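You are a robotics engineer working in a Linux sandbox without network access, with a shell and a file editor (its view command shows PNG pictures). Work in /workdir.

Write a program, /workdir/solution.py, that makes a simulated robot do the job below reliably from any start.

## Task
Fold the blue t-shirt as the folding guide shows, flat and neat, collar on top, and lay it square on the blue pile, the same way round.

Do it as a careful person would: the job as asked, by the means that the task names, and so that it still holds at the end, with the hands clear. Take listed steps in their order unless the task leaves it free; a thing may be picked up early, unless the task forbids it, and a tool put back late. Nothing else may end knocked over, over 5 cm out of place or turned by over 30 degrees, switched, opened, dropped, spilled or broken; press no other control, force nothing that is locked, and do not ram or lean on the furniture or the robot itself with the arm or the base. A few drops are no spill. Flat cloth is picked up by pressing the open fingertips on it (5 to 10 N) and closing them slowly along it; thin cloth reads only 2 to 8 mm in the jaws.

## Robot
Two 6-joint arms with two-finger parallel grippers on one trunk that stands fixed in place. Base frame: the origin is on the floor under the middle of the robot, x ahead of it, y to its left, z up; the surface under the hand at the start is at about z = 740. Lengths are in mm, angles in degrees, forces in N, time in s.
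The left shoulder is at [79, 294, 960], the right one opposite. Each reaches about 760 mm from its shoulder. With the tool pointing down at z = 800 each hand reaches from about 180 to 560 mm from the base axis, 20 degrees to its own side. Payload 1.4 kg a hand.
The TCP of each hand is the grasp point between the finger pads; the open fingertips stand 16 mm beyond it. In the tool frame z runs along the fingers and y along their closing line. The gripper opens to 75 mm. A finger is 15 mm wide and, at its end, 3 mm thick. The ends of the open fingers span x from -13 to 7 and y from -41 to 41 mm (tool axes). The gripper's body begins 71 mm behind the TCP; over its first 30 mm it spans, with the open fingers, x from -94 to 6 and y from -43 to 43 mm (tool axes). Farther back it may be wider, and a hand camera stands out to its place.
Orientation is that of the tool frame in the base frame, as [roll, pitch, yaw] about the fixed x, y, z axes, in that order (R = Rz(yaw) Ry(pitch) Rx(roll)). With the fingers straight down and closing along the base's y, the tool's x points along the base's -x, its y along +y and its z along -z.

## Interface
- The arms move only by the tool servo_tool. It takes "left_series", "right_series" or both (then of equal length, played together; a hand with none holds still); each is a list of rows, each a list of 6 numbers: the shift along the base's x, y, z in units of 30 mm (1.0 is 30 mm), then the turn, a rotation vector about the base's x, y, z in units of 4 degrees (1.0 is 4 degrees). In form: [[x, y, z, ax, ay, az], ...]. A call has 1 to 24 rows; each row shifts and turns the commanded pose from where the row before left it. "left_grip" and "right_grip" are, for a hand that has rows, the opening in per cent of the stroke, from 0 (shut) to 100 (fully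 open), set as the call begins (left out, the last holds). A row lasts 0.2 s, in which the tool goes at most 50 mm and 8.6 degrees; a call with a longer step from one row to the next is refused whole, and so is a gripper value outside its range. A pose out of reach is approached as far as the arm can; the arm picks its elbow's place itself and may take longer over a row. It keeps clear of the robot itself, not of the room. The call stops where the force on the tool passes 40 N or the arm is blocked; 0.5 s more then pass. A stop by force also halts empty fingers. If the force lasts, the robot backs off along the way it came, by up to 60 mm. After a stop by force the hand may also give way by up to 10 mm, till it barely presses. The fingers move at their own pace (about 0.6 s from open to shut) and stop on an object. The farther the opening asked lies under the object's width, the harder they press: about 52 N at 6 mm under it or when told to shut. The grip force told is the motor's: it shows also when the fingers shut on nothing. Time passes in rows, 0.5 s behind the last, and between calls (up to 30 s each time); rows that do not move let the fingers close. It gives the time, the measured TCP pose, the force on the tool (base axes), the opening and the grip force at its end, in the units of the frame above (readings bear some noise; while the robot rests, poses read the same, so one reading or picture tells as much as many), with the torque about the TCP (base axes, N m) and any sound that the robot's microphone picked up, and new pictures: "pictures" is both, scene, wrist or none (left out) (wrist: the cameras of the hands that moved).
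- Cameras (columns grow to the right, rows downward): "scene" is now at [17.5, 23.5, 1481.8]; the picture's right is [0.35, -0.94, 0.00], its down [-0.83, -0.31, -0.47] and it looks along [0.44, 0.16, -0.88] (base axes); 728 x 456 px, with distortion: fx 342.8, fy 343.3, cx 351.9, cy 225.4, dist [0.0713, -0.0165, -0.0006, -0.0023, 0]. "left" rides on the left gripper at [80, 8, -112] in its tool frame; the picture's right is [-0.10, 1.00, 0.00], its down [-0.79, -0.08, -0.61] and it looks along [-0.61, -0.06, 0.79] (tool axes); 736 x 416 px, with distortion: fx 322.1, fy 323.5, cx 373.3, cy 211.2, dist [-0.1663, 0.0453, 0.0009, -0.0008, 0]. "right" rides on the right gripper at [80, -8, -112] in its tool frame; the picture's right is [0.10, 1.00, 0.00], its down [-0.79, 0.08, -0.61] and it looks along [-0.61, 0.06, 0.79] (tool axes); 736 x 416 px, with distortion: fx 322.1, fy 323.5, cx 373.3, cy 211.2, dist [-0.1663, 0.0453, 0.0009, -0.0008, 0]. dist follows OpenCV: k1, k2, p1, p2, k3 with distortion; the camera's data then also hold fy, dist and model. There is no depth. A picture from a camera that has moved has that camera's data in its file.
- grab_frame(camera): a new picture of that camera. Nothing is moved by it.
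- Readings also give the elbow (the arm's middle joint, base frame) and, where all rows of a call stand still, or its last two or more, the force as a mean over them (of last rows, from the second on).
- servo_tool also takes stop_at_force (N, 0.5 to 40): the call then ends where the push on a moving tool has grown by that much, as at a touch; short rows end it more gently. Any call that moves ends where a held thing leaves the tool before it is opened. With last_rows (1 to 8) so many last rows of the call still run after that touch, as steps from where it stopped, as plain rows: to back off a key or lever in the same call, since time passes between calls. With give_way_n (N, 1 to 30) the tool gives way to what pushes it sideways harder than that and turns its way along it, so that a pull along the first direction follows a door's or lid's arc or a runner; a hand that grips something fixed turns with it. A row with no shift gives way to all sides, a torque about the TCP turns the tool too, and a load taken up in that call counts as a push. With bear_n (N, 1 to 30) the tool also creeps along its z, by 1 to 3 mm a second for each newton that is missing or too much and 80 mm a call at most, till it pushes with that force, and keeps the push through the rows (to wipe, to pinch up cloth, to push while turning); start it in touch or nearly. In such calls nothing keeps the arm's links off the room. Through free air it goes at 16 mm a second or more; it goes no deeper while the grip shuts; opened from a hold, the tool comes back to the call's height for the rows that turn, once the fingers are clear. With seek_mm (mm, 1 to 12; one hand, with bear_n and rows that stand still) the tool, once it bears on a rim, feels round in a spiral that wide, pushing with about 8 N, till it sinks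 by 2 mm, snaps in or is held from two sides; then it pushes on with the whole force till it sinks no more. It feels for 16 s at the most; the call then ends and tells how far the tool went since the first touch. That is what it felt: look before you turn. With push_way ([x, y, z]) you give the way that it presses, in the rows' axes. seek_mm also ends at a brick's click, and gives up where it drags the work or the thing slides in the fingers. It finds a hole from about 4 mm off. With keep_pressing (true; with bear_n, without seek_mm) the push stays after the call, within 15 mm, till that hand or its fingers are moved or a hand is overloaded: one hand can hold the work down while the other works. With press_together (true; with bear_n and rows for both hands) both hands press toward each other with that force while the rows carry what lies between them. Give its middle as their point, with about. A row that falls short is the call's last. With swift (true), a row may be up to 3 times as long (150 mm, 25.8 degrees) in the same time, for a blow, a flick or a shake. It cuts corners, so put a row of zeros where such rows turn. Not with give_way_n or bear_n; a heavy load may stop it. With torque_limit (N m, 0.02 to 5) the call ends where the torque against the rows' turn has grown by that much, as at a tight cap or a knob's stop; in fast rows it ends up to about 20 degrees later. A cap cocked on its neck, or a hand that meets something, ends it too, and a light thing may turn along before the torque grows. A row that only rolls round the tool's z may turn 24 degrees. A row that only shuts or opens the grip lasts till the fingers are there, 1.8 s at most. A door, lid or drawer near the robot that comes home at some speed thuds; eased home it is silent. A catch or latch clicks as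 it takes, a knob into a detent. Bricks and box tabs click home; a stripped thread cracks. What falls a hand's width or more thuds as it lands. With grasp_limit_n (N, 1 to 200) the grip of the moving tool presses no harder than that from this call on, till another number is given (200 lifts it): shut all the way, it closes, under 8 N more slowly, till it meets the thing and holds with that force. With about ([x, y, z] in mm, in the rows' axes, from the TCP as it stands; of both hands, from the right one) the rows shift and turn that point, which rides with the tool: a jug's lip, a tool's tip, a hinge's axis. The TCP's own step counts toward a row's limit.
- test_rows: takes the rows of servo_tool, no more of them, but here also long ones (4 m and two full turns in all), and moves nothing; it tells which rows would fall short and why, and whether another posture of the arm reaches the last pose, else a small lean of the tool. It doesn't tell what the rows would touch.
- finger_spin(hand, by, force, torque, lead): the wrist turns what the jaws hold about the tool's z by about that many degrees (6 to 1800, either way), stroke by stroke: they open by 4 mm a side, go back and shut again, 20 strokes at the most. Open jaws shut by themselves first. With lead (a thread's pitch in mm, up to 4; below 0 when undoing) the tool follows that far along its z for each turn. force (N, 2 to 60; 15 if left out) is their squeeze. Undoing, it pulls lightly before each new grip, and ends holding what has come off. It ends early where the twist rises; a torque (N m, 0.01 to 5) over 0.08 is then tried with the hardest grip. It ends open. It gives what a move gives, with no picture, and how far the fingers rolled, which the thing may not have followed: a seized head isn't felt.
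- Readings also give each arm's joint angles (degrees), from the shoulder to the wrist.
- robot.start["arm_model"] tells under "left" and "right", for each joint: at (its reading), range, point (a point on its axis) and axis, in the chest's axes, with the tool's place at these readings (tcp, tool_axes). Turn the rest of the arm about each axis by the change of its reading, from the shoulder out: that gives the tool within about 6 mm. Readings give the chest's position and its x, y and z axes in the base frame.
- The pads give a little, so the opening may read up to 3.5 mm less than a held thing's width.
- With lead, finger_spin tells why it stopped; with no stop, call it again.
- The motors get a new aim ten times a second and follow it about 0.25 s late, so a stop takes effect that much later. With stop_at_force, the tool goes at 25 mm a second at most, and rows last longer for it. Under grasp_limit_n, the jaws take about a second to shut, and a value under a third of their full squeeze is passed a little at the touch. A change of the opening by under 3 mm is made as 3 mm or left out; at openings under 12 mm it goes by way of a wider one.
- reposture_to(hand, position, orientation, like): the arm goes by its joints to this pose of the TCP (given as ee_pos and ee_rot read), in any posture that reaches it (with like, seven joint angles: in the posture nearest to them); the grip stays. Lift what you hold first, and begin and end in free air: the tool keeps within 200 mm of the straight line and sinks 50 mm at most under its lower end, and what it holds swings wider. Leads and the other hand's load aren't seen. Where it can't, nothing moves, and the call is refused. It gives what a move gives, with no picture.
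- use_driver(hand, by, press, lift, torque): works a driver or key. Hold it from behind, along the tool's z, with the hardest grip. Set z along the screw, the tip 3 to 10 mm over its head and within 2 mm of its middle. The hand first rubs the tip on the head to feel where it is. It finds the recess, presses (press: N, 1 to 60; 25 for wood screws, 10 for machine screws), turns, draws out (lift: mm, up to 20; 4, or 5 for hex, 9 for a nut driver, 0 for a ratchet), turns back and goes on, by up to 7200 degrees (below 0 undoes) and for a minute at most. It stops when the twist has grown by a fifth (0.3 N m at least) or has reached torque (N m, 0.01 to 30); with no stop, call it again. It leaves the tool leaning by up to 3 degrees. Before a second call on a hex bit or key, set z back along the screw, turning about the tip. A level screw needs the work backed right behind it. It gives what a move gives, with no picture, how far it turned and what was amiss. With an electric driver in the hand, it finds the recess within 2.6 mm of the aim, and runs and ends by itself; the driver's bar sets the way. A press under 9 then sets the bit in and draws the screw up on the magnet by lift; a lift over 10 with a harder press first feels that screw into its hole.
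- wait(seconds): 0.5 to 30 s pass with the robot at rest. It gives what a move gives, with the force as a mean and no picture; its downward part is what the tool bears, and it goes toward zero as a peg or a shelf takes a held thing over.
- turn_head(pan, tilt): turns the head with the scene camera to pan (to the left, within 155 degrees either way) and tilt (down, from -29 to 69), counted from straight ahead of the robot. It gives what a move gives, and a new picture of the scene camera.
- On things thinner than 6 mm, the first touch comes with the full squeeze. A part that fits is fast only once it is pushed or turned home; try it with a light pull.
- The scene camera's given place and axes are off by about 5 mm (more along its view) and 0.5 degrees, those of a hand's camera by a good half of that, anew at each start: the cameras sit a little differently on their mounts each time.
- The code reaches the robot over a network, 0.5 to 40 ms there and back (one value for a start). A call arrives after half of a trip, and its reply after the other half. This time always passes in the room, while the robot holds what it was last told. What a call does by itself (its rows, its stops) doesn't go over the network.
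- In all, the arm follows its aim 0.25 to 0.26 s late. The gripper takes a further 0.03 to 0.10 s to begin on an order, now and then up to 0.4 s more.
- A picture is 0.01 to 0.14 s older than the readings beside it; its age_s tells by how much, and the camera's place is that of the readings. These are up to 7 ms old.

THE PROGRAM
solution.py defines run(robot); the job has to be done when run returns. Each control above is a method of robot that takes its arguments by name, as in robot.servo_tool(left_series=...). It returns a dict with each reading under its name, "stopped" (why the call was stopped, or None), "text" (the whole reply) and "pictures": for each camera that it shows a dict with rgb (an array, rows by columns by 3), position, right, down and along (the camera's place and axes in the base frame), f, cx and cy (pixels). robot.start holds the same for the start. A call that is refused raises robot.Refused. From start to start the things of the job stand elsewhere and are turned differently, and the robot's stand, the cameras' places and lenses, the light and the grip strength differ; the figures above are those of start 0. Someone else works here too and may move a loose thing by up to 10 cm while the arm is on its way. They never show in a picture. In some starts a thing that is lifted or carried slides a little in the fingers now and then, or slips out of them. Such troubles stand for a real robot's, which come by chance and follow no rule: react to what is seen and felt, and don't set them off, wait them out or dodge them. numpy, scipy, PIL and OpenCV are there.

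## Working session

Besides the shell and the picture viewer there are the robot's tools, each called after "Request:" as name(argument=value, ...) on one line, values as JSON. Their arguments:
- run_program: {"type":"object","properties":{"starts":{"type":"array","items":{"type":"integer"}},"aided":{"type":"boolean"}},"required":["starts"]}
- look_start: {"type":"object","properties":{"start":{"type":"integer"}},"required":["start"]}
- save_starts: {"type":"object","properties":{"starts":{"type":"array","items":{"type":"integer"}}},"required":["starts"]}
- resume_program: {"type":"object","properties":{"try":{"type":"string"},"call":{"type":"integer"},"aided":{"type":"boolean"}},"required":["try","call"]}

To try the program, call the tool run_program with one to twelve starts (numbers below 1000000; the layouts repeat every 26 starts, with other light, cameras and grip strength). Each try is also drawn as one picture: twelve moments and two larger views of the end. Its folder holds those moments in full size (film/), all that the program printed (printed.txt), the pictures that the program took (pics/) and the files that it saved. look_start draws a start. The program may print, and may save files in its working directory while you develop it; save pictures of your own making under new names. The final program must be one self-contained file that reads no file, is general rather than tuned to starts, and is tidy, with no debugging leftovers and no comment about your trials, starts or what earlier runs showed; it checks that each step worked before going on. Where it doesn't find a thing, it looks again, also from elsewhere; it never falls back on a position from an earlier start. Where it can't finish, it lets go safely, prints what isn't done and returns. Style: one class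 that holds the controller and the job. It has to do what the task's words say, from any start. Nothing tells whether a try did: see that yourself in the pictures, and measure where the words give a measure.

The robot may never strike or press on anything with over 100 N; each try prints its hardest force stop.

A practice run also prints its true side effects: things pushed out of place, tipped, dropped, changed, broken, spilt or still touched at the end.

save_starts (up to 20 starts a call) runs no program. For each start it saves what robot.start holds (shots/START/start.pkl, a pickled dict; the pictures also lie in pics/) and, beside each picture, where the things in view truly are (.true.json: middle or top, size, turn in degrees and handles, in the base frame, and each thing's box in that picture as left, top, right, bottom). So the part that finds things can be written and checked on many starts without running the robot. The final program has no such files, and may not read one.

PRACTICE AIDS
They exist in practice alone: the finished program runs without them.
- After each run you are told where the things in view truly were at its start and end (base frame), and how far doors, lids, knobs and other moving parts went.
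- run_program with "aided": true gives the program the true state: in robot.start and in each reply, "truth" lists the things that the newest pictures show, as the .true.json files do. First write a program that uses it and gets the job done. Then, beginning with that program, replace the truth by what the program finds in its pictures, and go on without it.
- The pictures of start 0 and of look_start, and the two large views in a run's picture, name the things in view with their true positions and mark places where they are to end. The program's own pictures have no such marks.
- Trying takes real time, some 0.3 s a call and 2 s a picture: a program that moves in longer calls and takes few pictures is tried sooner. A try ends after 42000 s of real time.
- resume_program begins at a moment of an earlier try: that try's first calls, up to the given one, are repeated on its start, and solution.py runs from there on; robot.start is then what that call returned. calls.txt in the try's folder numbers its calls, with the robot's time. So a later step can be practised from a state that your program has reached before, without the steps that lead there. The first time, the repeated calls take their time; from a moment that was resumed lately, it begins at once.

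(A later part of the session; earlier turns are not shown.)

```bash
cd /workdir; sed -n 1,420p solution.py
```

```text
"""Folds the blue t-shirt as the guide shows and lays it on the blue pile.

Points on the table are complex numbers x + iy (mm). A frame is a pair (origin, heading): in the shirt's frame the real
part runs from the hem to the collar and the imaginary part to the left. Heights count from the table.
"""
from types import SimpleNamespace

import cv2
import numpy as np
from scipy.optimize import least_squares
from scipy.spatial import cKDTree
from scipy.spatial.transform import Rotation

TABLE = 740.0
FINGERTIP = 16.0                                    # beyond the TCP
NEAREST = 208.0                                     # the least x at which a hand works clear of the robot's base
HEM_X = 218.0                                       # the least x at which the hem can be taken
PILE_X = 310.0                                      # the least x at which the laid shirt keeps clear of that base
HANDS = ('left', 'right')
SIDE = {'left': 1, 'right': -1}
SHOULDER = {'left': 60 + 300j, 'right': 60 - 300j}
JOINTS = [0, 1, 3, 4, 5, 6]                         # the third of the seven readings is no joint
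CAMERA = np.array([80, 0, -112])                    # the parts of a hand that stand out most, in the tool's frame
WRIST = np.array([-44, 0, -130])

# The left half of the spread shirt, from the hem's corner round the sleeve to the middle of the collar.
BODY = [165j, 261 + 165j, 250 + 204j, 333 + 256j, 342 + 253j, 394 + 166j]
COLLAR = [429 + 78j, 444 + 54j, 433 + 28j, 430]
# The left half of a folded shirt, from its middle.
FOLDED = [-115, -113 + 80j, -100 + 89j, 84 + 89j, 104 + 51j, 93 + 26j, 90]
PILE_HEIGHT = 60.0
PACKET = 222 + 182j                                 # the folded shirt's length and width
PIVOT = -22 + 7j                                    # where on it a hand takes all its layers along best
HEM_CREASE = 83                                     # the aims for the side folds, from the shirt's middle line
SLEEVE_CREASE = 91
PRINT_LEAD = 20                                     # how much nearer to the collar its print lies than on the pile
LAID_END = -90                                      # where the hands end on the pile, from its middle
HEM_END = 364                                       # where the hands end with the hem, from where it lay


class Failed(Exception):
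    """A step that could not be done."""


def turn(degrees):
    return np.exp(1j * np.radians(degrees))


def unit(z):
    return z / abs(z)


def out_of(frame, points):
    return frame[0] + frame[1] * points


def into(frame, points):
    return (points - frame[0]) / frame[1]


def close_to(frame, other, slack):
    return abs(frame[0] - other[0]) < slack and abs(np.angle(frame[1] / other[1], deg=True)) < slack / 2


def xy(points):
    return np.stack([np.real(points), np.imag(points)], -1)


def lifted(points, height):
    return np.stack(np.broadcast_arrays(np.real(points), np.imag(points), TABLE + height), -1)


def ring(left, right):
    return np.r_[left, np.conj(right)[::-1]]


def along(polygon, step=1.0):
    """Points all round a closed polygon."""
    return np.concatenate([np.linspace(a, b, max(1, int(abs(b - a) / step)), endpoint=False)
                           for a, b in zip(polygon, np.roll(polygon, -1))])


def disc(radius):
    return cv2.getStructuringElement(cv2.MORPH_ELLIPSE, (2 * int(round(radius)) + 1,) * 2)


def pose(tip, height, heading, lean=0j):
    """The TCP's pose with the fingertips at a place. The fingers close across the heading; lean tells where to and by
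    how many degrees they point away from straight down."""
    rotation = (Rotation.from_rotvec([np.imag(lean), -np.real(lean), 0], degrees=True)
                * Rotation.from_rotvec([0, 0, np.angle(heading)])).as_matrix() @ np.diag([-1.0, 1.0, -1.0])
    return lifted(tip, height) - FINGERTIP * rotation[:, 2], rotation


def parts(position, rotation):
    """The tip, height, heading and lean of a pose."""
    tip, fingers = position + FINGERTIP * rotation[:, 2], rotation[:, 2]
    lean = np.degrees(np.arctan2(np.hypot(*fingers[:2]), -fingers[2])) * np.exp(1j * np.arctan2(fingers[1], fingers[0]))
    roll = pose(0j, 0, 1, lean)[1].T @ rotation
    return complex(*tip[:2]), tip[2] - TABLE, complex(roll[0, 0], -roll[1, 0]), lean


class ShirtFolder:
    def __init__(self, robot):
        self.robot = robot
        self.state = robot.start
        self.offset = {hand: np.zeros(3) for hand in HANDS}     # a hand's reading less its place as the head sees it
        self.hem_offset = None                      # the left hand's offset when it leans away from its shoulder
        self.aim = {hand: self.measured(hand) for hand in HANDS}
        self.arms = {hand: {key: np.array(value) for key, value in robot.start['arm_model'][hand].items()}
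                     for hand in HANDS}
        self.chest = np.array([0.0, 0.0, robot.start['chest position'][2]])
        self.scene = self.shirt = self.packet = self.pile = None
        self.home = None                            # the pile's own place, once it has been moved
        self.pile_height = PILE_HEIGHT
        self.uppermost = 0j, 1                      # the frame of the pile's uppermost shirt in the pile's frame
        self.halves = {1: BODY, -1: BODY}           # each half's outline; None while it is being folded

    # ---- the arms' geometry ----

    def forward(self, hand, angles):
        """The tool's position and rotation, and a point on and the direction of each joint's axis."""
        arm = self.arms[hand]
        rotation, shift, points, axes = np.eye(3), self.chest - self.offset[hand], [], []
        turns = Rotation.from_rotvec(arm['axis'][JOINTS] * (angles - arm['at'][JOINTS])[:, None], degrees=True)
        for point, axis, step in zip(arm['point'][JOINTS], arm['axis'][JOINTS], turns.as_matrix()):
            points.append(rotation @ point + shift)
            axes.append(rotation @ axis)
            shift = shift + rotation @ (point - step @ point)
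            rotation = rotation @ step
        return rotation @ arm['tcp'] + shift, rotation @ arm['tool_axes'].T, np.array(points), np.array(axes)

    def solve(self, hand, poses):
        """The joint angles at the last of these poses, or None if one of them is out of easy reach."""
        low, high = self.arms[hand]['range'][JOINTS].T + np.array([[3], [-3]])
        low[2] = 20
        bearing = np.angle(complex(*poses[0][0][:2]) - SHOULDER[hand], deg=True)
        angles = np.array([-SIDE[hand] * bearing, 40, 100, 40, 90, 0])
        for position, rotation in poses:
            for _ in range(25):
                p, r, points, axes = self.forward(hand, angles)
                error = np.r_[position - p, 200 * Rotation.from_matrix(rotation @ r.T).as_rotvec()]
                if np.linalg.norm(error) < 0.5:
                    break
                jacobian = np.vstack([np.cross(axes, p - points).T, 200 * axes.T])
                step = np.degrees(np.linalg.solve(jacobian.T @ jacobian + 100 * np.eye(6), jacobian.T @ error))
                angles = np.clip(angles + step * min(1, 25 / np.abs(step).max()), low, high)
            else:
                return None
        return angles

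    def swing(self, hand, goal, start=None, steps=4):
        """Poses that lead evenly, by the joints, to a goal, from a start or else from where the hand is."""
        a, b = self.solve(hand, [start or self.aim[hand]]), self.solve(hand, [goal])
        if a is None or b is None:
            return [goal] * steps
        return [self.forward(hand, a + (b - a) * i / steps)[:2] for i in range(1, steps)] + [goal]

    def easy(self, hand, tip, height, heading, lean=0j):
        """That pose, leaning or else turned away from the shoulder as much more as the arm's reach asks for."""
        outward = unit(tip - SHOULDER[hand])
        sense = np.sign((outward / heading).imag)
        for extra in range(0, 81, 5):
            for stance in (heading, lean + extra * outward), (heading * turn(sense * min(extra, 30)), lean):
                if self.solve(hand, [pose(tip + 10 * outward, height, *stance)]) is not None:
                    return pose(tip, height, *stance)
        return pose(tip, height, heading, lean)

    # ---- motion ----

    def measured(self, hand):
        return (self.state[hand + '_ee_pos'] - self.offset[hand],
                Rotation.from_euler('xyz', self.state[hand + '_ee_rot'], degrees=True).as_matrix())

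    def lag(self, hand):
        return self.measured(hand)[0] - self.aim[hand][0]

    def correct(self, hand, error):
        self.offset[hand] = self.offset[hand] + error
        self.aim[hand] = self.aim[hand][0] - error, self.aim[hand][1]

    def holds(self, hands, least=0.9):
        return all(least < self.state[hand + '_gripper_width'] < 9.5 for hand in hands)

    def shifted(self, hand, shift=0j, rise=0):
        return self.aim[hand][0] + np.r_[xy(shift), rise], self.aim[hand][1]

    def move(self, paths, speed=245, rest=0, opening=None, pictures='none', **options):
        """Leads the hands through their poses together. Tells whether they got to the end."""
        rows, aim = {hand: [] for hand in paths}, dict(self.aim)
        for goals in zip(*paths.values()):
            steps = [np.r_[p - aim[hand][0], Rotation.from_matrix(r @ aim[hand][1].T).as_rotvec(degrees=True)]
                     for hand, (p, r) in zip(paths, goals)]
            seconds = max(max(np.linalg.norm(s[:3]) / speed, np.linalg.norm(s[3:]) / 42) for s in steps)
            count = max(1, int(np.ceil(seconds / 0.2)))
            for hand, step, goal in zip(paths, steps, goals):
                rows[hand] += [list(step / count / [30, 30, 30, 4, 4, 4])] * count
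                aim[hand] = goal
        if opening is not None:
            options.update({hand + '_grip': opening / 0.75 for hand in paths})
        rows = {hand + '_series': series + [[0] * 6] * rest for hand, series in rows.items()}
        total = len(next(iter(rows.values())))
        for first in range(0, total, 24):
            self.servo(pictures=pictures if first + 24 >= total else 'none', **options,
                       **{name: series[first:first + 24] for name, series in rows.items()})
            if self.state['stopped'] or 'out of reach' in self.state['text']:
                self.aim.update({hand: self.measured(hand) for hand in paths})
                return False
        self.aim = aim
        return True

    def servo(self, **arguments):
        self.state = self.robot.servo_tool(**arguments)

    def stay(self, hands, rows, **options):
        return self.move({hand: [self.aim[hand]] for hand in hands}, rest=rows - 1, **options)

    def park(self, hands=HANDS):
        """Takes the hands up and aside, out of the head's view of the work; singly, if they are in each other's way."""
        places = {'left': pose(260 + 470j, 194, turn(20)), 'right': pose(200 - 600j, 194, turn(-30))}
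        for group in [hands] + [[hand] for hand in hands[::-1]] + [hands]:
            paths = {}
            for hand in group:
                tip, height, heading, lean = parts(*self.aim[hand])
                up = self.easy(hand, tip, max(height, 130), heading, lean)
                paths[hand] = [up] + self.swing(hand, places[hand], up)
            if self.move(paths) and len(group) == len(hands):
                self.aim.update({hand: self.measured(hand) for hand in hands if np.linalg.norm(self.lag(hand)[:2]) > 7})
                return
        raise Failed('an arm cannot be taken aside')

    # ---- seeing ----

    @staticmethod
    def project(picture, points):
        rays = points - picture['position']
        depth = np.maximum(rays @ picture['along'], 1e-3)
        x, y = rays @ picture['right'] / depth, rays @ picture['down'] / depth
        k1, k2, p1, p2, k3 = picture['dist']
        r2 = x * x + y * y
        gain = 1 + r2 * (k1 + r2 * (k2 + r2 * k3))
        column = picture['f'] * (x * gain + 2 * p1 * x * y + p2 * (r2 + 2 * x * x)) + picture['cx']
        row = picture['fy'] * (y * gain + p1 * (r2 + 2 * y * y) + 2 * p2 * x * y) + picture['cy']
        return [np.where(r2 < 3, value, -1e4).astype(np.float32) for value in (column, row)]

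    def view(self, picture, height, corner=120 - 760j, size=760 + 1320j, grain=1.5):
        """A picture laid onto a level plane, with masks of blue cloth and bare table and the edge between them."""
        def blueness(image):
            return (image[..., 2] - image[..., 0]) / (image.sum(-1) + 15)

        grid = corner + np.arange(0, size.real, grain)[:, None] + 1j * np.arange(0, size.imag, grain)
        column, row = self.project(picture, lifted(grid, height))
        image = cv2.GaussianBlur(picture['rgb'].astype(np.float32), (0, 0), 0.7)
        counts, levels = np.histogram(blueness(image), np.arange(0.11, 0.4, 0.01))
        cloth_level = levels[counts.argmax()] + 0.005 if counts.max() > 300 else 0.2
        counts, levels = np.histogram(blueness(image), np.arange(-0.3, -0.08, 0.01))
        table_limit = np.clip(levels[counts.argmax()] + 0.045 - cloth_level, -0.285, -0.23)
        inside = (column > 1) & (row > 1) & (column < image.shape[1] - 2) & (row < image.shape[0] - 2)
        image = cv2.remap(image, column, row, cv2.INTER_LINEAR)
        blue, light = blueness(image) - cloth_level, image.mean(-1)
        core = cv2.morphologyEx(np.uint8((blue > -0.11) & inside), cv2.MORPH_OPEN, disc(3 / grain))
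        table = np.uint8((blue < table_limit) & inside & (light > 35))
        table = cv2.morphologyEx(table, cv2.MORPH_OPEN, disc(2 / grain))
        cloth = np.uint8(blue > -0.21) & cv2.dilate(core, disc(4 / grain))
        rim = (cloth > cv2.erode(cloth, disc(1))) & (cv2.dilate(table, disc(6 / grain)) > 0)
        return SimpleNamespace(picture=picture, height=height, corner=corner, grain=grain, grid=grid, blue=blue,
                               light=light, cloth=cloth, table=table, edge=grid[rim])

    @staticmethod
    def fill(view, polygon):
        mask = np.zeros(view.cloth.shape, np.uint8)
        return cv2.fillPoly(mask, [np.int32(np.round(xy((polygon - view.corner) / view.grain)[:, ::-1]))], 1)

    @staticmethod
    def sample(view, image, points):
        index = np.float32(xy(np.atleast_2d(points - view.corner) / view.grain))
        return cv2.remap(np.float32(image), index[..., 1], index[..., 0], cv2.INTER_LINEAR)

    @staticmethod
    def fit(edge, model, frame, reaches=(20, 12, 8, 5)):
        """Moves a frame till its model lies on the edge. Also gives the share of the model that has edge on it."""
        def moved(x):
            return frame[0] + complex(x[0], x[1]), frame[1] * turn(x[2] / 4)

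        tree, x = cKDTree(xy(model)), np.zeros(3)
        for reach in reaches:
            near = edge[tree.query(xy(into(moved(x), edge)))[0] < reach]
            if len(near) < 20:
                return frame, 0.0
            x = least_squares(lambda x: np.r_[tree.query(xy(into(moved(x), near)))[0], 0.03 * x], x,
                              loss='soft_l1', f_scale=2, max_nfev=20).x
        return moved(x), np.mean(cKDTree(xy(into(moved(x), edge))).query(xy(model))[0] < 4)

    def search(self, view, outline, known, headings):
        """The frame in which an outline covers cloth best. known tells which places round the outline count."""
        grain, reach = 4 * view.grain, 340
        size, middle = int(reach / grain), complex(outline.real.max() + outline.real.min()) / 2
        image = cv2.copyMakeBorder((np.float32(view.cloth) - view.table)[::4, ::4], *[size] * 4, cv2.BORDER_CONSTANT)
        steps = np.arange(-size, size + 1) * grain
        best = (-np.inf, None)
        for heading in headings:
            shape = np.zeros((2 * size + 1,) * 2, np.uint8)
            cv2.fillPoly(shape, [np.int32(np.round(xy((outline - middle) * heading / grain)[:, ::-1])) + size], 1)
            places = (steps[:, None] + 1j * steps) / heading + middle
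            weight = (2.0 * shape - cv2.dilate(shape, disc(4))) * known(places)
            _, score, _, (j, i) = cv2.minMaxLoc(cv2.matchTemplate(image, np.float32(weight), cv2.TM_CCORR))
            if score > best[0]:
                best = score, (view.corner + grain * complex(i, j) - middle * heading, heading)
        return best[1]

    def find_print(self, view):
        """The frame of a folded shirt that lies face up, from the white words and the yellow bar under them."""
        solid = cv2.morphologyEx(view.cloth, cv2.MORPH_CLOSE, disc(20 / view.grain))
        marks = np.uint8(view.blue < -0.12) & cv2.erode(solid, disc(12 / view.grain))
        count, labels = cv2.connectedComponents(cv2.dilate(marks, disc(10 / view.grain)))
        best = (0, None)
        headings = self.pile[1] * turn(np.arange(-60, 61, 3)) if self.pile else turn(np.arange(-180, 180, 3))
        for label in range(1, count):
            mark = (labels == label) & (marks > 0)
            points = view.grid[mark]
            if not 900 < len(points) * view.grain ** 2 < 6000:
                continue
            if best[1] is None and self.pile_height > PILE_HEIGHT and abs(points.mean() - self.pile[0]) < 100:
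                ahead = into(self.pile, points).real        # by the upper word, should a ridge hide the bar
                best = 0, (points[ahead > ahead.max() - 30], self.pile[1], 13)
            blue = view.blue[mark]
            for heading in headings:
                local = into((points.mean(), heading), points)
                bar = local.real < np.percentile(local.real, 1) + 10
                score = bar.sum() * (blue[bar].mean() < blue[~bar].mean() + 0.03)
                if 65 < np.ptp(local.imag[bar]) < 105 and 50 < np.ptp(local.real) < 90 and score > best[0]:
                    best = score, (points[bar], heading, 65)
        if best[1] is None:
            return None
        line, heading, to_middle = best[1]
        heading = heading * np.sqrt(unit(-np.sum(((line - line.mean()) / heading) ** 2)))
        return line.mean() + (to_middle - 5j) * heading, heading

    def pile_mask(self, view):
        """What the pile hides in a view."""
        eye = view.picture['position'] - [0, 0, TABLE]
        foot, outline = complex(*eye[:2]), out_of(self.pile, ring(FOLDED, FOLDED))
        rings = [foot + (outline - foot) * (eye[2] - view.height) / max(eye[2] - height, 10)
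                 for height in (0, self.pile_height)]
        hull = cv2.convexHull(np.float32(xy(np.concatenate(rings))))[:, 0]
        return cv2.dilate(self.fill(view, hull[:, 0] + 1j * hull[:, 1]), disc(14 / view.grain))

    def look(self, height=3):
        """A new view of the table from the head, with the pile blanked out. Tells whether the pile was seen."""
        picture = self.robot.grab_frame(camera='scene')['pictures']['scene']
        seen = self.find_print(self.view(picture, self.pile_height, grain=2))
        if seen:
            self.pile = out_of(seen, into(self.uppermost, 0)), seen[1] / self.uppermost[1]
        view = self.scene = self.view(picture, height)
        if self.pile:
            view.bare = view.cloth & (1 - self.pile_mask(view))
            _, labels, stats, _ = cv2.connectedComponentsWithStats(view.bare)
            large = view.bare & (stats[labels, cv2.CC_STAT_AREA] > 400)     # no mere corner that juts out of the pile
            view.edge = view.edge[self.sample(view, large, view.edge)[0] > 0.5]
        return seen is not None

    def table_edge(self):
        """The x of the table's near edge."""
        table = (self.scene.table > 0) & (abs(self.scene.grid.imag) < 350)
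        bright = self.scene.light > 0.7 * np.median(self.scene.light[table])
        return np.percentile(self.scene.grid.real[table & bright], 0.5)

    def find_shirt(self):
        """Finds the shirt's frame in the newest view, by those parts of its outline that are known."""
        def known(points):
            return np.all([(side * points.imag < 60) | (half is not None) for side, half in self.halves.items()], 0)

        outline = ring(*[list(self.halves[side] or [90j]) + COLLAR for side in (1, -1)])
        model = along(outline)
        model, share = model[known(model)], 0
        if self.shirt:
            frame, share = self.fit(self.scene.edge, model, self.shirt)
        if share < 0.7:
            headings = self.shirt[1] * turn(np.arange(-36, 37, 6)) if self.shirt else turn(np.arange(-180, 180, 6))
            other, better = self.fit(self.scene.edge, model, self.search(self.scene, outline, known, headings))
            if better > share:
                frame, share = other, better
        if share > 0.4:
            self.shirt = frame
        return share

    def locate(self, hand, picture, point):
        """Matches a hand's picture with the head's round a point: the shift between them, and how well they agree."""
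        def signed(view):
            return np.where(view.cloth, 1.0, -1.0 * cv2.dilate(view.table, disc(3)))

        size, slack = 60, 55
        near = self.view({**picture, 'position': picture['position'] - self.offset[hand]}, self.scene.height,
                         point - size * (1 + 1j), (2 * size + 0.5) * (1 + 1j), 1)
        bell = np.exp(-0.5 * (np.arange(-size, size + 1) / 30) ** 2)
        patch = np.float32(signed(near) * (1 - self.pile_mask(near)) * np.outer(bell, bell))
        steps = np.arange(-size - slack, size + slack + 1)
        far = self.sample(self.scene, signed(self.scene), point + steps[:, None] + 1j * steps)
        shifts = np.arange(-slack, slack + 1)[:, None] + 1j * np.arange(-slack, slack + 1)
        scores = cv2.matchTemplate(cv2.GaussianBlur(far, (0, 0), 1.5), patch, cv2.TM_CCORR) - 0.3 * abs(shifts) ** 2
        return -shifts.flat[scores.argmax()], scores.max() / max(np.abs(patch).sum(), 500)

    def look_for(self, thing, found):
        """Looks till a thing is found, with the head turned another way if need be."""
        for pan, tilt in ((15, 55), (-30, 55), (0, 45), (-8, 62)):
            if found(self.look()):
                return
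            self.state = self.robot.turn_head(pan=pan, tilt=tilt)
        raise Failed(thing + ' is not to be seen')

    def see_shirt(self):
        self.look_for('the shirt or the pile', lambda _: self.pile and self.find_shirt() > 0.4)

    def rim(self, side, first=-30, last=440):
        """The edge of one half of the shirt, in the shirt's frame and mirrored to the left."""
        points = into(self.shirt, self.scene.edge)
        points = points.real + 1j * side * points.imag
        return points[(points.real > first) & (points.real < last) & (points.imag > 40) & (points.imag < 290)]

    def on_shirt(self, side, point):
```

```bash
cd /workdir; sed -n 420,740p solution.py
```

```text
    def on_shirt(self, side, point):
        return out_of(self.shirt, complex(point.real, side * point.imag))

    def see_packet(self, heading):
        """Finds the folded shirt on the table: its frame near a heading, its size, and its cloth in that frame."""
        self.look(4)
        mask = cv2.morphologyEx(self.scene.bare, cv2.MORPH_OPEN, disc(3))
        count, labels, stats, _ = cv2.connectedComponentsWithStats(mask)
        if count < 2:
            raise Failed('the folded shirt is not to be seen')
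        cloth = self.scene.grid[labels == 1 + stats[1:, cv2.CC_STAT_AREA].argmax()]
        (x, y), _, angle = cv2.minAreaRect(np.float32(xy(cloth)))
        frame = complex(x, y), max(turn(angle + np.arange(4) * 90), key=lambda h: (h / heading).real)
        low, high = [complex(*np.percentile(xy(into(frame, cloth)), share, 0)) for share in (3, 97)]
        frame = out_of(frame, (low + high) / 2), frame[1]
        self.packet = SimpleNamespace(frame=frame, size=(high - low) / 0.94, cloth=into(frame, cloth))

    def see_strip(self, frame, height):
        """The cloth that lies along the axis of a frame, in that frame."""
        self.look(height)
        cloth = into(frame, self.scene.grid[cv2.morphologyEx(self.scene.bare, cv2.MORPH_OPEN, disc(2)) > 0])
        cloth = cloth[(abs(cloth.imag) < 160) & (cloth.real < 425)]
        if len(cloth) < 1000:
            raise Failed('the shirt is not to be seen')
        return cloth

    # ---- handling cloth ----

    def press(self, paths, force, **options):
        """Leads the hands through their poses while they bear down on what is under them."""
        done = self.move(paths, bear_n=force, push_way=[0, 0, -1], **options)
        for hand in paths:
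            self.aim[hand] = self.shifted(hand, rise=self.measured(hand)[0][2] - self.aim[hand][0][2] - 4 * done)
        return done

    def touch(self, hands):
        """Lowers the hands, step by step, till they rest on what is under them."""
        for _ in range(16):
            loads = {hand: self.state[hand + '_ft_force'][2] for hand in hands}
            hands = [hand for hand, load in loads.items() if not 5 < load < 15]
            if not hands:
                return True
            self.move({hand: [self.shifted(hand, rise=np.clip((loads[hand] - 10) / 3, -3, 1.5))] for hand in hands})
        return False

    def pinch(self, grips, bite, opening, tilt, thickness=3):
        """Pinches cloth by an edge: one finger pins it, bite away from the edge, and the other one comes in to it,
        kept low by the tilt. grips gives each hand's (edge, outward normal, heading, pitch). Gives the places that
        are pinned, or None if the cloth is not there as the head saw it."""
        def over(hand, height):
            edge, normal, heading, pitch = grips[hand]
            return pose(edge - normal * (bite - half.real), level + height, heading, pitch * heading - tilt * normal)

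        half = opening / 2 * turn(tilt)
        level = max(half.imag + 1, thickness - half.imag)
        paths = {hand: self.swing(hand, self.easy(hand, *parts(*over(hand, 110)))) + [over(hand, 24)] for hand in grips}
        if not self.move(paths, opening=opening, pictures='wrist'):
            return None
        pictures = self.state['pictures']
        lags = {hand: self.lag(hand) * [0.5, 0.5, 1] for hand in grips}
        for touched in (False, True):               # the felt height of the table sharpens what the pictures tell
            found = {hand: self.locate(hand, pictures[hand], grip[0]) for hand, grip in grips.items()}
            if min(match for _, match in found.values()) < (0.75 if touched else 0.68):
                return None
            for hand, (shift, _) in found.items():
                self.correct(hand, np.r_[xy(shift), 0])
            if touched and max(abs(shift) for shift, _ in found.values()) < 6:
                break
            paths = {hand: [self.shifted(hand, rise=16), over(hand, 16)] * touched for hand in grips}
            for hand in grips:
                position, rotation = over(hand, 4 if touched else 12)
                paths[hand].append((position - lags[hand], rotation))
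            if not (self.move(paths, speed=100) and self.touch(grips)):
                return None
            for hand in grips:
                self.correct(hand, [0, 0, parts(*self.measured(hand))[1] - level])
        places = {hand: parts(*self.measured(hand))[0] - grip[1] * half.real for hand, grip in grips.items()}
        paths = {hand: [self.shifted(hand, heading * 3 * (pitch < 0) - normal * half.real, -0.6 * half.imag)]
                 for hand, (_, normal, heading, pitch) in grips.items()}
        if not (self.press(paths, 11, speed=40, opening=0, rest=1, grasp_limit_n=45) and self.holds(grips, -1)):
            self.stay(grips, 2, opening=0, grasp_limit_n=200)
        return places

    def pitch_for(self, hand, place, heading, lean, pitches):
        """The first of these pitches at which a hand reaches a place on the table, if any."""
        beyond = place + 15 * unit(place - SHOULDER[hand])
        for pitch in pitches:
            descent = [pose(beyond, height, heading, lean + pitch * heading) for height in (30, 0)]
            if self.solve(hand, descent) is not None:
                return pitch
        return None

    def let_go(self, hands):
        self.stay(hands, 1, opening=max(22, *[min(75, self.state[hand + '_gripper_width']) for hand in hands]))
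        self.move({hand: [self.easy(hand, *parts(*self.shifted(hand, rise=45)))] for hand in hands}, speed=100)
        self.park(hands)

    def slide(self, places, shift, opening):
        """Presses open fingertips on the shirt and draws it along the table."""
        paths = {}
        for hand, place in places.items():
            far = max(place, place + shift, key=lambda point: abs(point - SHOULDER[hand]))
            stance = parts(*self.easy(hand, far, 0, unit(far - SHOULDER[hand])))[2:]
            paths[hand] = self.swing(hand, self.easy(hand, place, 70, *stance)) + [pose(place, 11, *stance)]
        if self.move(paths, opening=opening) and self.touch(places):
            self.press({hand: [self.shifted(hand, shift)] for hand in places}, 6, speed=60)
        self.park(list(places))
        self.shirt = self.shirt[0] + 0.7 * shift, self.shirt[1]
        self.see_shirt()

    def hem_x(self):
        return min(self.on_shirt(side, 80j).real + self.offset[hand][0] for hand, side in SIDE.items())

    def catch(self):
        """A place on the foot of what stands on the tips of the collar, if anything does."""
        other = cv2.morphologyEx(1 - (self.scene.table | self.scene.cloth), cv2.MORPH_OPEN, disc(8))
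        other = into(self.shirt, self.scene.grid[other > 0])
        other = other[(abs(other.real - 460) < 60) & (abs(other.imag) < 200)]
        if abs(other.real + 1j * abs(other.imag) - COLLAR[1]).min(initial=np.inf) > 8.5:
            return None
        return out_of(self.shirt, other[(other.real + abs(other.imag - other.imag.mean())).argmin()])

    def free_collar(self):
        """Holds the shirt down and eases the guide off its collar, which would drag it along."""
        foot = self.catch()
        for depth in (24, 36):
            if self.catch() is None:
                return
            pusher, holder = sorted(HANDS, key=lambda hand: abs(foot - SHOULDER[hand]))
            hem = self.on_shirt(SIDE[holder], 55 + 45j)
            hover, hold = [self.easy(holder, hem, height, self.shirt[1]) for height in (70, 11)]
            height, *stance = self.low(pusher, foot + depth, 20, unit(foot - SHOULDER[pusher]), 0j)
            push = [pose(foot + 0.3 * (height - 20) + step, height, *stance) for step in (-20, depth, -20)]
            above = self.easy(pusher, foot - 20, height + 40, *stance)
            if (self.move({holder: self.swing(holder, hover) + [hold]}, opening=75) and self.touch([holder])
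                    and self.move({pusher: self.swing(pusher, above)}, opening=60)):
                self.move({pusher: push}, speed=60)
            self.park([pusher])
            self.park([holder])
            self.see_shirt()

    def make_room(self, places, opening, slack):
        """Draws the shirt away, by places near its shoulders, if its hem lies too near the robot's base."""
        for allowed in (slack, 7):
            short = HEM_X - self.hem_x()
            if short <= allowed:
                return
            points = [out_of(self.shirt, place) for place in places]
            hands = HANDS if len(points) == 2 else [HANDS[int(points[0].imag < 0)]]
            self.slide(dict(zip(hands, points)), short + 5, opening)

    def draw_near(self):
        """Draws the spread shirt nearer, by places near its hem, if it lies far."""
        spare = self.hem_x() - max(HEM_X + 25, self.table_edge() + 25)
        if spare > 25:
            self.slide({hand: self.on_shirt(side, 50 + 115j) for hand, side in SIDE.items()}, -spare, 50)

    # ---- sides and sleeves in ----

    def low(self, hand, tip, height, heading, lean):
        """A pose just over the cloth, leaning as its reach asks for and high enough for the hand's camera."""
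        heading, lean = parts(*self.easy(hand, tip, 50, heading, lean))[2:]
        return max(height, 40 - pose(tip, 0, heading, lean)[1][2] @ CAMERA), heading, lean

    def turn_in(self, hand, edge, normal, goal, goal_normal, grip, height, back=0):
        """Takes the cloth by an edge and carries that edge over to a goal, like a page. Tells whether it got there."""
        place = edge - normal * (grip[0] - grip[1] / 2)
        heading, last = [1j * n * np.sign((1j * n).real) for n in (normal, goal_normal)]
        pitches = np.interp(place.real, [200, 290], [-18, 0]), 0, 10, 20, 30, 36, 42
        pile = into((place, heading), along(out_of(self.pile, ring(FOLDED, FOLDED))))
        if place.real > 290 and np.any((abs(pile.real - 30) < 30) & (abs(pile.imag) < 45)):
            pitches = pitches[3:]                   # the fingers widen forward: lean them back from the pile
        pitch = self.pitch_for(hand, place, heading, -grip[2] * normal, pitches)
        places = None if pitch is None else self.pinch({hand: (edge, normal, heading, pitch)}, *grip)
        if places is None or not self.holds([hand]):
            return False
        start = places[hand]
        end = out_of((goal, goal_normal), np.conj(into((edge, normal), start)))
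        drop, _, lean = self.low(hand, end + 15 * goal_normal, height, last, min(pitch, 0) * last - back * goal_normal)
        way, path = (end - start) / self.shirt[1], []
        for share in np.arange(1, 11) / 10:
            gone = complex(way.real * min(1, 3 * share), way.imag * (0.35 * (1 - np.cos(np.pi * share)) + 0.3 * share))
            arch = 0.4 * abs(way) * np.sin(np.pi * share) + drop * share
            path.append(self.easy(hand, start + self.shirt[1] * gone, arch, heading * (last / heading) ** share,
                                  pitch * heading * (1 - share) + lean * share))
        return self.move({hand: path}, speed=200) and self.holds([hand], 0.5)

    def draw(self, hand, shift):
        tip, *stance = parts(*self.shifted(hand, shift))
        self.move({hand: [pose(tip, *self.low(hand, tip, *stance))]}, speed=120)

    def lay_off(self, hand, shift):
        """Lets an edge go and brushes it down."""
        self.stay([hand], 1, opening=22)
        self.draw(hand, shift)

    def fold_corner(self, side):
        hand = HANDS[side < 0]
        for bite, opening, tilt in ((26, 36, 3), (28, 42, 7), (35, 30, 0), (32, 48, 4), (44, 40, 2), (0, 0, 0)):
            corner = max(self.rim(side, -30, 90), key=lambda point: point.imag - 0.4 * point.real, default=0j)
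            if corner.imag < 118 and self.halves[side] is None:
                return
            if not opening:
                raise Failed('the hem\'s corner cannot be folded in')
            outward = 1j * side * self.shirt[1]
            tab = max(16, NEAREST - self.on_shirt(side, 165j).real, NEAREST - self.on_shirt(side, 30j).real)
            edge = self.on_shirt(side, corner + 6 - 4j if corner.real > 20 and corner.imag < 158 else tab + 165j)
            gap = abs(along(out_of(self.pile, ring(FOLDED, FOLDED))) - edge).min()
            grip = max(bite, opening + 34 - gap), opening, tilt
            goal = self.on_shirt(side, tab + 1j * (2 * HEM_CREASE - 165))
            if self.turn_in(hand, edge, outward, goal, -outward, grip, 24, 10):
                self.lay_off(hand, -15 * outward)
            self.let_go([hand])
            self.halves[side] = None
            self.see_shirt()

    def find_cuff(self, side):
        """A point on the cuff near its outer end, and the cuff's direction, in the terms of rim."""
        rim, cuff = self.rim(side, 170, 400), unit(BODY[2] - BODY[3])
        tip = max(rim, key=lambda point: point.imag + 0.15 * point.real, default=0j)
        gap = abs(rim - tip)
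        hem = rim[(gap > 18) & (gap < 80) & (rim.real < tip.real - 0.5 * gap)]
        if len(hem) < 10:
            return BODY[3] + 31 * cuff, cuff
        run = cuff * np.sqrt(unit(np.sum(((hem - hem.mean()) / cuff) ** 2)))
        return hem.mean() + run * (((tip - hem.mean()) / run).real + 35), run

    def fold_sleeve(self, side):
        hand, cuff = HANDS[side < 0], unit(BODY[2] - BODY[3])
        for grip in ((16, 28, 0), (18, 30, 0), (24, 38, 6), (35, 30, 0)):
            edge, run = self.find_cuff(side)
            goal = np.conj(BODY[3] + 35 * cuff) + 2j * (SLEEVE_CREASE + 14)
            origin, inward = self.shirt[0], -1j * side * self.shirt[1]
            skew = turn(np.interp(abs(self.on_shirt(side, edge) - SHOULDER[hand]), [520, 620], [0, -45]))
            normal, last = [self.on_shirt(side, n) - origin for n in (-1j * run * skew, np.conj(-1j * cuff * skew))]
            edge, goal = self.on_shirt(side, edge), self.on_shirt(side, goal)
            if self.turn_in(hand, edge, normal, goal, last, grip, 34 - 7 * side):
                self.look()
                rim = self.rim(side, 190, 410)
                widths = (rim.imag + 0.08 * (400 - rim.real))[rim.imag < 140]
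                slack = 2 * (np.percentile(widths, 70) - SLEEVE_CREASE) if len(widths) > 10 else 30
                self.draw(hand, np.clip(slack, 14, 50) * inward)
                self.lay_off(hand, 15 * inward)
            self.let_go([hand])
            self.see_shirt()
            if np.sum(self.rim(side, 170, 400).imag > 170) < 15:
                return
        raise Failed('a sleeve cannot be folded in')

    def fold_side(self, side):
        self.fold_corner(side)
        self.fold_sleeve(side)
        self.fold_corner(side)                      # in case it fell back
        rim = self.rim(side, 20, 400)
        slope, width = np.polyfit(rim.real, rim.imag, 1) if len(rim) > 50 else (0, SLEEVE_CREASE)
        self.halves[side] = [1j * width, 420 + 1j * (width + 420 * slope)]

    # ---- hem up to the collar ----

    def take_end(self, left, right, end, grip, least):
        """Pinches the near (-1) or far (1) end of the cloth at two places and tries the grips with a small lift.
        Gives their middle and half their distance, or None."""
        across, grips = unit(left - right), {}
        normal = -1j * end * across
        for (hand, side), edge in zip(SIDE.items(), (left, right)):
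            pitch = self.pitch_for(hand, edge - normal * (grip[0] - grip[1] / 2), -side * across, -grip[2] * normal,
                                   (25 if abs(left - right) > 134 else 30, 30, 34, 38, 42))
            if pitch is None:
                return None
            grips[hand] = edge, normal, -side * across, pitch
        places = self.pinch(grips, *grip)
        if places and self.holds(HANDS, least):
            middle, half = (places['left'] + places['right']) / 2, abs(places['left'] - places['right']) / 2
            up, down = [self.abreast(half, [(middle, -1j * across, height, 0)]) for height in (34, 12)]
            if self.move(up, speed=150) and self.holds(HANDS, 0.8 * least):
                return middle, half
            self.move(down, speed=150)
        return self.let_go(HANDS)

    def abreast(self, half, way):
        """Poses of the hands side by side. Each step of the way is (middle, heading, height, forward lean) and may
        add by how much the left hand leads (forward + i up) and the right one lags."""
        def place(hand, side, middle, heading, height, lean, lead=0j):
            return self.easy(hand, middle + side * (lead.real + 1j * half) * heading, height + side * lead.imag,
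                             -1j * side * heading, (lean - 30j * side) * heading)

        return {hand: [place(hand, side, *step) for step in way] for hand, side in SIDE.items()}

    def carry(self, half, way):
        if not self.move(self.abreast(half, way), speed=150):
            raise Failed('the hands were stopped while carrying the shirt')

    def carry_taut(self, half, way):
        """Carries, then draws the hands apart till the cloth holds them back. Gives half their new span."""
        def span(place):
            return np.linalg.norm(place('left')[0] - place('right')[0])

        self.carry(half, way)
        for _ in range(4):
            if span(self.aim.get) - span(self.measured) > 6:
                break
            half += 3
            self.carry(half, way[-1:])
        return half

    def take_hem(self):
        """Takes the narrowed shirt by both ends of its hem. Gives the grips' middle and half their span."""
        for grip in ((28, 36, 2, 7), (30, 40, -2, 7), (32, 44, 7, 7), (38, 32, 0, 7)):
            self.make_room([385], 30, 7)
            places = [self.on_shirt(side, 1j * max(self.halves[side][0].imag - 24, 54)) for side in (1, -1)]
            held = self.take_end(*places, -1, grip, 1.25)
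            if held:
                self.hem_offset = self.offset['left']
                return held[0], held[1] + 3
            self.see_shirt()
        raise Failed('the hem cannot be taken')

    def fold_hem(self):
        def arc(aside=0, lead=0):
            first, last, shares = complex(-fold, lift), complex(end - fold, drop), np.arange(1, 9) / 8
            return [(top + (fold + spoke.real + 1j * aside * share) * heading, heading, spoke.imag, 20 - 40 * share,
```

```bash
cd /workdir; sed -n 740,1022p solution.py; cat dev/ends.py | head -50
```

```text
            return [(top + (fold + spoke.real + 1j * aside * share) * heading, heading, spoke.imag, 20 - 40 * share,
                     lead * unit(spoke)) for spoke, share in zip(first * (last / first) ** shares, shares)]

        lift, drop, at_sleeves = 200, 34, dict(self.offset)
        (middle, half), heading = self.take_hem(), self.shirt[1]
        top = middle + (240 - middle.real) * heading
        self.carry(half, [(middle, heading, 70, 10), (top, heading, lift, 20)])
        cloth = self.see_strip((top, heading), 3)
        origin = np.percentile(cloth.real, 99.9) - 442
        shoulders = np.percentile(cloth.imag[cloth.real > origin + 370], [1, 99])
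        if np.ptp(shoulders) > 150:
            heading = heading * unit(origin + 390 + 1j * shoulders.mean())
        fold, end = origin + 215, origin + HEM_END
        for hand in HANDS:                          # out at the collar the arms stand much as they did at the sleeves
            self.correct(hand, (at_sleeves[hand] - self.offset[hand]) * [0.5, 0.6, 1])
        way = arc()
        self.carry(half, way)
        cloth = self.see_strip(way[-1][:2], 20)
        sides = cloth.imag[abs(cloth.real + 15) < 25]
        left = np.clip((sides.max(initial=0) + sides.min(initial=0)) / 2, -15, 15)
        skew = np.clip(sum(side * cloth.real[side * cloth.imag > 45].min(initial=0) for side in (1, -1)), -25, 25)
        if abs(left) > 9 or abs(skew) > 10:         # one grip is deeper or farther in than the other: lay it anew
            self.carry(half, way[-2:2:-1])
            way = arc(-1.5 * left, -0.7 * skew)
            self.carry(half, way[3:])
        self.stay(HANDS, 1, opening=24)
        self.carry(half, [(way[-1][0] + 20 * heading, *way[-1][1:])])
        self.park()
        self.see_packet(heading)
        if abs(self.packet.size - PACKET) > 55:
            raise Failed('the hem did not come to lie at the collar')

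    # ---- turn over, on the pile ----

    def turn_round(self):
        """Turns the folded shirt on the table, under the left hand's spread fingertips, till its fold lies far."""
        goal = max(353, self.table_edge() + 111) + 115j, turn(172)
        for slack in (1, 1, 1.2, 1.5):
            pivot, heading = out_of(self.packet.frame, PIVOT), self.packet.frame[1]
            angle = (np.angle(goal[1] / heading, deg=True) + 120) % 360 - 120
            if abs(angle) < 14 * slack and abs(pivot - goal[0]) < 28 * slack:
                return
            shift, arm = goal[0] - pivot, pivot - SHOULDER['left']
            shift += unit(shift) * min(10, 0.3 * abs(shift))
            pitch, windup = [np.interp(abs(arm), [465, 500, 570], values) for values in ([0, 15, 32], [105, 55, 35])]
            angle = min(1.04 * angle + np.copysign(13, angle), windup + 108 + np.angle((arm + shift) / arm, deg=True))
            first = unit(arm) * turn(-min(angle / 2, windup))

            def stage(height, share, back=0):
                way = first * turn(angle * share - back)
                return pose(pivot + shift * share, height, way, pitch * max(0, 1 - 2 * share) * way)

            above = self.swing('left', self.easy('left', pivot, 80, first, pitch * first))
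            if self.move({'left': above + [stage(20, 0)]}, opening=75) and self.touch(['left']):
                level = parts(*self.aim['left'])[1]
                untwist = stage(level, 1, np.copysign(13, angle))       # the upper layers run ahead of the lower ones
                self.press({'left': [stage(level, share) for share in np.arange(1, 13) / 12] + [untwist]}, 6)
            self.park(['left'])
            self.see_packet(goal[1])
        raise Failed('the folded shirt cannot be turned round')

    def plan_push(self, goal, lever, gap):
        """The one push on a side of the pile that brings it nearest to a goal: for each stage the right hand's poses,
        and where the pile gets to. Between the spread fingers it goes the way that it faces, like a cart."""
        def beside(frame, away, height):
            outward = normal * frame[1]
            tip = frame[0] + outward * (abs(110 * normal.real + 88 * normal.imag) + away)
            if normal == -1:
                return pose(tip, height, -outward, -38 * outward)
            arm = tip - SHOULDER['right']
            reach = np.interp(abs(arm) + 0.4 * height, [450, 600], [0, 34])
            lean = (reach + max(0, 12 * (outward / unit(arm)).real - 9)) * unit(arm) - 12 * outward
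            sideways = (lean / outward).imag
            return pose(tip + 0.9j * sideways * outward, height + 0.65 * abs(sideways), outward, lean)

        def stage(frames, first):
            bend = np.angle(frames[-1][1] / frames[0][1], deg=True) / abs(frames[-1][0] - frames[0][0])
            aside = 1j * np.clip(75 * bend, -20, 20)                        # farther out, a finger would slip off
            steps = (0, first, 120), (0, first, 6), (0, 0, 10), (1, 0, 10), (2, 0, 10), (2, 28, 10), (2, 28, 130)
            return [beside(frames[index], away + aside, height) for index, away, height in steps]

        normals, bends, swerves, lengths, shares = np.meshgrid(
            [1j, -1, -1j], np.r_[np.linspace(-0.2, 0.2, 9), -0.5, -0.35, 0.35, 0.5], np.linspace(-0.27, 0.27, 7),
            np.arange(15, 400, 8), np.linspace(0, 1, 7), indexing='ij')
        headings = self.pile[1] * turn(lengths * shares * (bends + swerves * (1 - shares)))
        origins = self.pile[0] - normals * lengths / 6 * (headings.cumsum(-1) - (headings + self.pile[1]) / 2)
        misses = np.hypot(abs(origins - goal[0]), lever * abs(headings - goal[1]))
        misses = (misses + 25 * abs(bends) + 15 * abs(swerves))[..., -1]
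        pushes = [kind + (misses[kind].argmin(),) for kind in np.ndindex(misses.shape[:3])]
        for push in sorted(pushes, key=lambda push: misses[push]):
            normal, frames = normals[push][0], list(zip(origins[push], headings[push]))
            stages = stage(frames[:3], gap), stage(frames[2:5], 28), stage(frames[4:], 28)
            path = stages[0][:-1] + stages[1][1:-1] + stages[2][1:]
            x, y, _ = np.transpose([p + r @ part for p, r in path for part in (CAMERA, WRIST)])
            clear = np.all(x > np.interp(y, [-640, -560], [185, 232]))      # of the robot's base
            if clear and self.solve('right', path) is not None:
                return stages, frames[2::2]
        raise Failed('the pile is out of reach')

    def push(self, stages, ends):
        """Pushes the pile's lowest shirt, feeling for the table before each stage. Tells whether it got to the end."""
        if not self.move({'right': self.swing('right', stages[0][0])}, opening=75):
            return False
        for stage, end, most, trend in zip(stages, ends, (16, 9, 9), (-0.3, 0.4, 0.4)):
            sag = np.clip(self.lag('right'), [0, 0, -6], [0, 0, 1.5])
            path = [(position - sag, rotation) for position, rotation in stage[1:-1]]
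            if not (self.move({'right': path[:1]}, speed=110) and self.touch(['right'])):
                return False
            felt = parts(*self.measured('right'))[1] - 38 * abs(path[0][1][2, 1])
            if felt > most:                         # that is a shirt, not the table
                return False
            self.correct('right', [0, 0, felt])
            rises = np.linspace(0, [0, 0, trend * felt], len(path))     # the readings' error changes along the way
            if not self.move({'right': [(p + rise, r) for (p, r), rise in zip(path, rises)]}, speed=110):
                return False
            self.pile = end
            if self.pile_height == PILE_HEIGHT and self.look() and not close_to(self.pile, end, 44):
                return False
        return self.move({'right': stages[-1][-1:]}, speed=110)

    def shift_pile(self, goal, lever, arrived):
        """Pushes the pile along the table toward a goal till it has arrived, within a slack that grows. The longer
        the lever, the more the heading counts beside the place."""
        stops = 0
        for slack in (22, 31, 35, 38, 41, 43, 45):
            if arrived(self.pile, slack):
                return
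            if stops == 3 or slack == 45:
                break
            self.correct('right', -self.offset['right'])
            gap = 74 if stops else 54
            stages, ends = self.plan_push(goal, lever, gap)
            if abs(ends[-1][0] - self.pile[0]) < 30 and not arrived(ends[-1], 40):
                back = goal[0] - 200j * np.sign(goal[0].imag + 330)         # there is no room to steer: back up
                stages, ends = self.plan_push((back, goal[1]), lever, gap)
                if abs(ends[-1][0] - self.pile[0]) < 30:
                    break
            stops += not self.push(stages, ends)
            self.park(['right'])
            self.look_for('the pile', bool)
        raise Failed('the pile cannot be pushed to its place')

    def take_fold(self):
        """Takes the folded shirt by both ends of its fold. Gives the grips' middle, half their span and its length."""
        for grip in ((32, 44, 13, 6), (34, 46, 9, 6), (36, 48, 12, 6), (36, 46, 4, 6)):
            self.see_packet(self.packet.frame[1])
            frame, cloth = self.packet.frame, self.packet.cloth
            end = np.percentile(cloth.real, 1) - 2
            band = cloth.imag[cloth.real < end + 28]
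            places = [complex(max(end, cloth.real[abs(cloth.imag - aside) < 4].min(initial=0) - 3), aside)
                      for aside in (band.min() + 23, band.max() - 23)]      # the fold may lie aslant
            held = self.take_end(*out_of(frame, np.array(places)), 1, grip, 3)
            if held:
                return held[0], held[1] + 6, cloth.real.max() - end
        raise Failed('the folded shirt cannot be taken')

    def over_pile(self, place, height, share, lead):
        """A step of the hands' way over the pile. They lean by a share of what the robot's base leaves room for."""
        middle = out_of(self.pile, place + 7j * (1 - 0.7 * share))
        nearest = middle.real - abs(((lead + 75j) * self.pile[1]).real)
        return middle, self.pile[1], PILE_HEIGHT + height, share * np.interp(nearest, [178, 252], [-3, 22]), lead

    def in_reach(self, pile, slack):
        """Whether both hands reach over a pile, and it leaves them room at the folded shirt."""
        arm = out_of(pile, -105 - 80j) - SHOULDER['right']
        return (np.angle(pile[1] / arm, deg=True) < np.interp(abs(arm), [220, 320], [10, 24])
                and abs(out_of(pile, 145 + 74j) - SHOULDER['left']) < 668 + 0.75 * slack
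                and self.packet.frame[0].imag - out_of(pile, ring(FOLDED, FOLDED)).imag.max() > 211 - slack / 2)

    def collar_miss(self, bare):
        """By how much the collar's end of the shirt that is being laid lies beyond and to the left of its place, and
        by how many degrees it is turned. bare is the pile's edge as it was without the shirt."""
        view = self.view(self.robot.grab_frame(camera='scene')['pictures']['scene'], PILE_HEIGHT + 5)
        new, edge = cKDTree(xy(bare)).query(xy(view.edge))[0] > 4, into(self.pile, view.edge)
        collar = edge.real[(abs(edge.imag) < 60) & (abs(edge.real - 120) < 60)]
        sides = edge.imag[new & (abs(edge.imag) < 170) & (abs(edge.real - 120) < 55)]
        if len(collar) == 0:
            return 0, 0, 0
        left, right = sides.max(initial=80), sides.min(initial=-80)
        if self.sample(view, view.cloth | view.table, out_of(self.pile, 100 + 1j * np.arange(65, 110))).mean() < 0.5:
            left = right + 190                      # the left hand hides that shoulder
        model = along(ring(COLLAR, COLLAR) - COLLAR[-1], 3)
        necks, angles = np.meshgrid(np.arange(80, 140, 2)[:, None] + 1j * np.arange(-44, 45, 2), np.arange(-14, 15))
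        guesses = out_of((necks[..., None], turn(angles[..., None])), model[model.real > -0.5])
        gaps = cKDTree(xy(edge)).query(xy(guesses), distance_upper_bound=8)[0].clip(0, 8).mean(-1)
        middle = (left + right) / 2
        middle += 0.3 * (necks.flat[gaps.argmin()].imag - 3 - middle) * (gaps.min() < 2.5)
        return np.median(collar) - 105, middle, angles.flat[gaps.argmin()] * (gaps.min() < 4.5)

    def draw_straight(self, half, end, lead, bare):
        """Draws the laid shirt back by its fold, step by step, and steers it till its collar lies on the pile's."""
        for share in (0.8, 0.8, 0.9, 1, 1, 1, 1):
            beyond, left, angle = self.collar_miss(bare)
            hands = into(self.pile, np.mean([parts(*self.measured(hand))[0] for hand in HANDS])).real
            pull = max(0, share * (0.75 * max(beyond, 2 * beyond - 6) + 0.25 * (hands - LAID_END)))
            shift = 0.3 * (3.5 * angle - left) * (abs(angle) > 2)
            if pull < 2 and max(abs(left), 1.25 * abs(angle)) < max(5, 4 - 1.5 * beyond):
                return
            pull = min(pull, 12, end.real - LAID_END + 17)
            lead = np.clip(lead + np.clip(0.4 * (left + shift), -pull - 3, pull + 3), -26, 26)
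            end = complex(end.real - pull, np.clip(end.imag + shift, -7, 7))
            if not self.move(self.abreast(half, [self.over_pile(end, 24, 1, lead)]), speed=60):
                return

    def lay_on_pile(self):
        """Lifts the shirt by its fold, so that it turns over, draws its collar onto the pile's far end and lays the
        rest down, face up."""
        middle, half, length = self.take_fold()
        bare = self.view(self.scene.picture, PILE_HEIGHT + 5).edge
        heading, end = -self.packet.frame[1], -62
        self.carry(half, [(middle + out * heading, heading, height, 0)
                          for out, height in ((-20, 110), (-30, 180), (-30, PILE_HEIGHT + length + 25))])
        # Over the pile the left arm stands much as it did at the hem, so its readings are off in the same way.
        error = self.hem_offset - self.offset['left']
        self.correct('left', error * [0.8, 0.8, 1.25])
        lead = np.clip(-0.65 * error[2], -9, 9)     # fingertips that lie lower than they read also lie farther out
        steps = ((145, length + 25, 0), (145, length - 55, 0), (85, length - 70, 0.2), (20, length - 118, 0.4),
                 (end + 24, 56, 0.8), (end, 24, 1))
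        way = [self.over_pile(*step, lead) for step in steps]
        half = self.carry_taut(self.carry_taut(half, way[:1]), way[1:])
        self.draw_straight(half, end, lead, bare)
        self.stay(HANDS, 1, opening=32)
        back = -np.clip(self.pile[0].real - 305, 0, 10) * self.pile[1]
        self.move({hand: [self.shifted(hand, back, 14)] for hand in HANDS}, speed=90)
        self.park()
        self.check_laid(bare)

    def check_laid(self, bare):
        beyond, left, angle = self.collar_miss(bare)
        under, self.pile_height = self.pile, PILE_HEIGHT + 22
        seen = self.look()
        self.pile, self.uppermost = under, (into(under, self.pile[0]), self.pile[1] / under[1])
        if not seen or abs(self.uppermost[0] - PRINT_LEAD) > 35 or max(abs(beyond), abs(left), 1.5 * abs(angle)) > 17:
            raise Failed('the shirt did not come to lie square on the pile')
        edge = into(self.pile, self.view(self.scene.picture, PILE_HEIGHT + 5).edge)
        if np.sum((abs(edge.real - 40) < 80) & (abs(edge.imag) > 125) & (abs(edge.imag) < 200)) > 15:
            raise Failed('a side of the shirt has come unfolded')

    def put_pile_back(self):
        if self.home:
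            home, self.home = self.home, None
            goal = complex(max(home[0].real, PILE_X), home[0].imag), home[1]
            self.shift_pile(goal, 115, lambda pile, slack: close_to(pile, home, slack))

    def work(self):
        self.park()
        self.state = self.robot.turn_head(pan=-8, tilt=62)
        self.see_shirt()
        self.free_collar()
        self.draw_near()
        self.make_room([375 + 115j, 375 - 115j], 50, 0)
        self.fold_side(1)
        self.fold_side(-1)
        self.fold_hem()
        self.turn_round()
        self.home = self.pile
        x, y = np.clip(self.pile[0].real - 50, 320, 430), min(-200, self.packet.frame[0].imag - 318)
        self.shift_pile((complex(x, y), turn(np.interp(x, [320, 400, 430], [-5, 0, 8]))), 160, self.in_reach)
        self.lay_on_pile()
        self.put_pile_back()

    def give_up(self):
        """Sets down what the hands hold, takes them away and puts the pile back."""
        for hand in HANDS:
            self.aim[hand] = self.measured(hand)
        held = [hand for hand in HANDS if self.state[hand + '_gripper_width'] < 20]
        if held:
            down = {hand: [self.shifted(hand, rise=min(0, 110 - parts(*self.aim[hand])[1]))] for hand in held}
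            self.move(down, speed=100)
            self.stay(held, 1, opening=30)
        self.park()
        self.put_pile_back()

    def run(self):
        for step, undone in ((self.work, 'The job is not finished:'), (self.give_up, 'Tidying up is not finished:')):
            try:
                return step()
            except (Failed, self.robot.Refused) as trouble:
                print(undone, trouble)


def run(robot):
    ShirtFolder(robot).run()
"""ends.py run 'start:x,y,yaw' ...: top views of the end against the top slab"""
import sys; sys.path.insert(0,'/workdir/dev')
from rep import *
T=[]
for a in sys.argv[2:]:
    st,p=a.split(':'); x,y,w=map(float,p.split(',')); d=f'/workdir/runs/{sys.argv[1]}_start{st}'
    f=sorted(glob.glob(d+'/pics/*_scene.png'))[-1]
    t=box(crop(f,(complex(x,y),np.exp(1j*np.radians(w+90))),815,300,260,0.8),225,185,0.8); cv2.putText(t,st,(2,14),0,0.5,(255,0,0),2); T.append(t)
while len(T)%4: T.append(T[0]*0)
Image.fromarray(np.vstack([np.hstack(T[i:i+4]) for i in range(0,len(T),4)])).save('/tmp/l.png')
```

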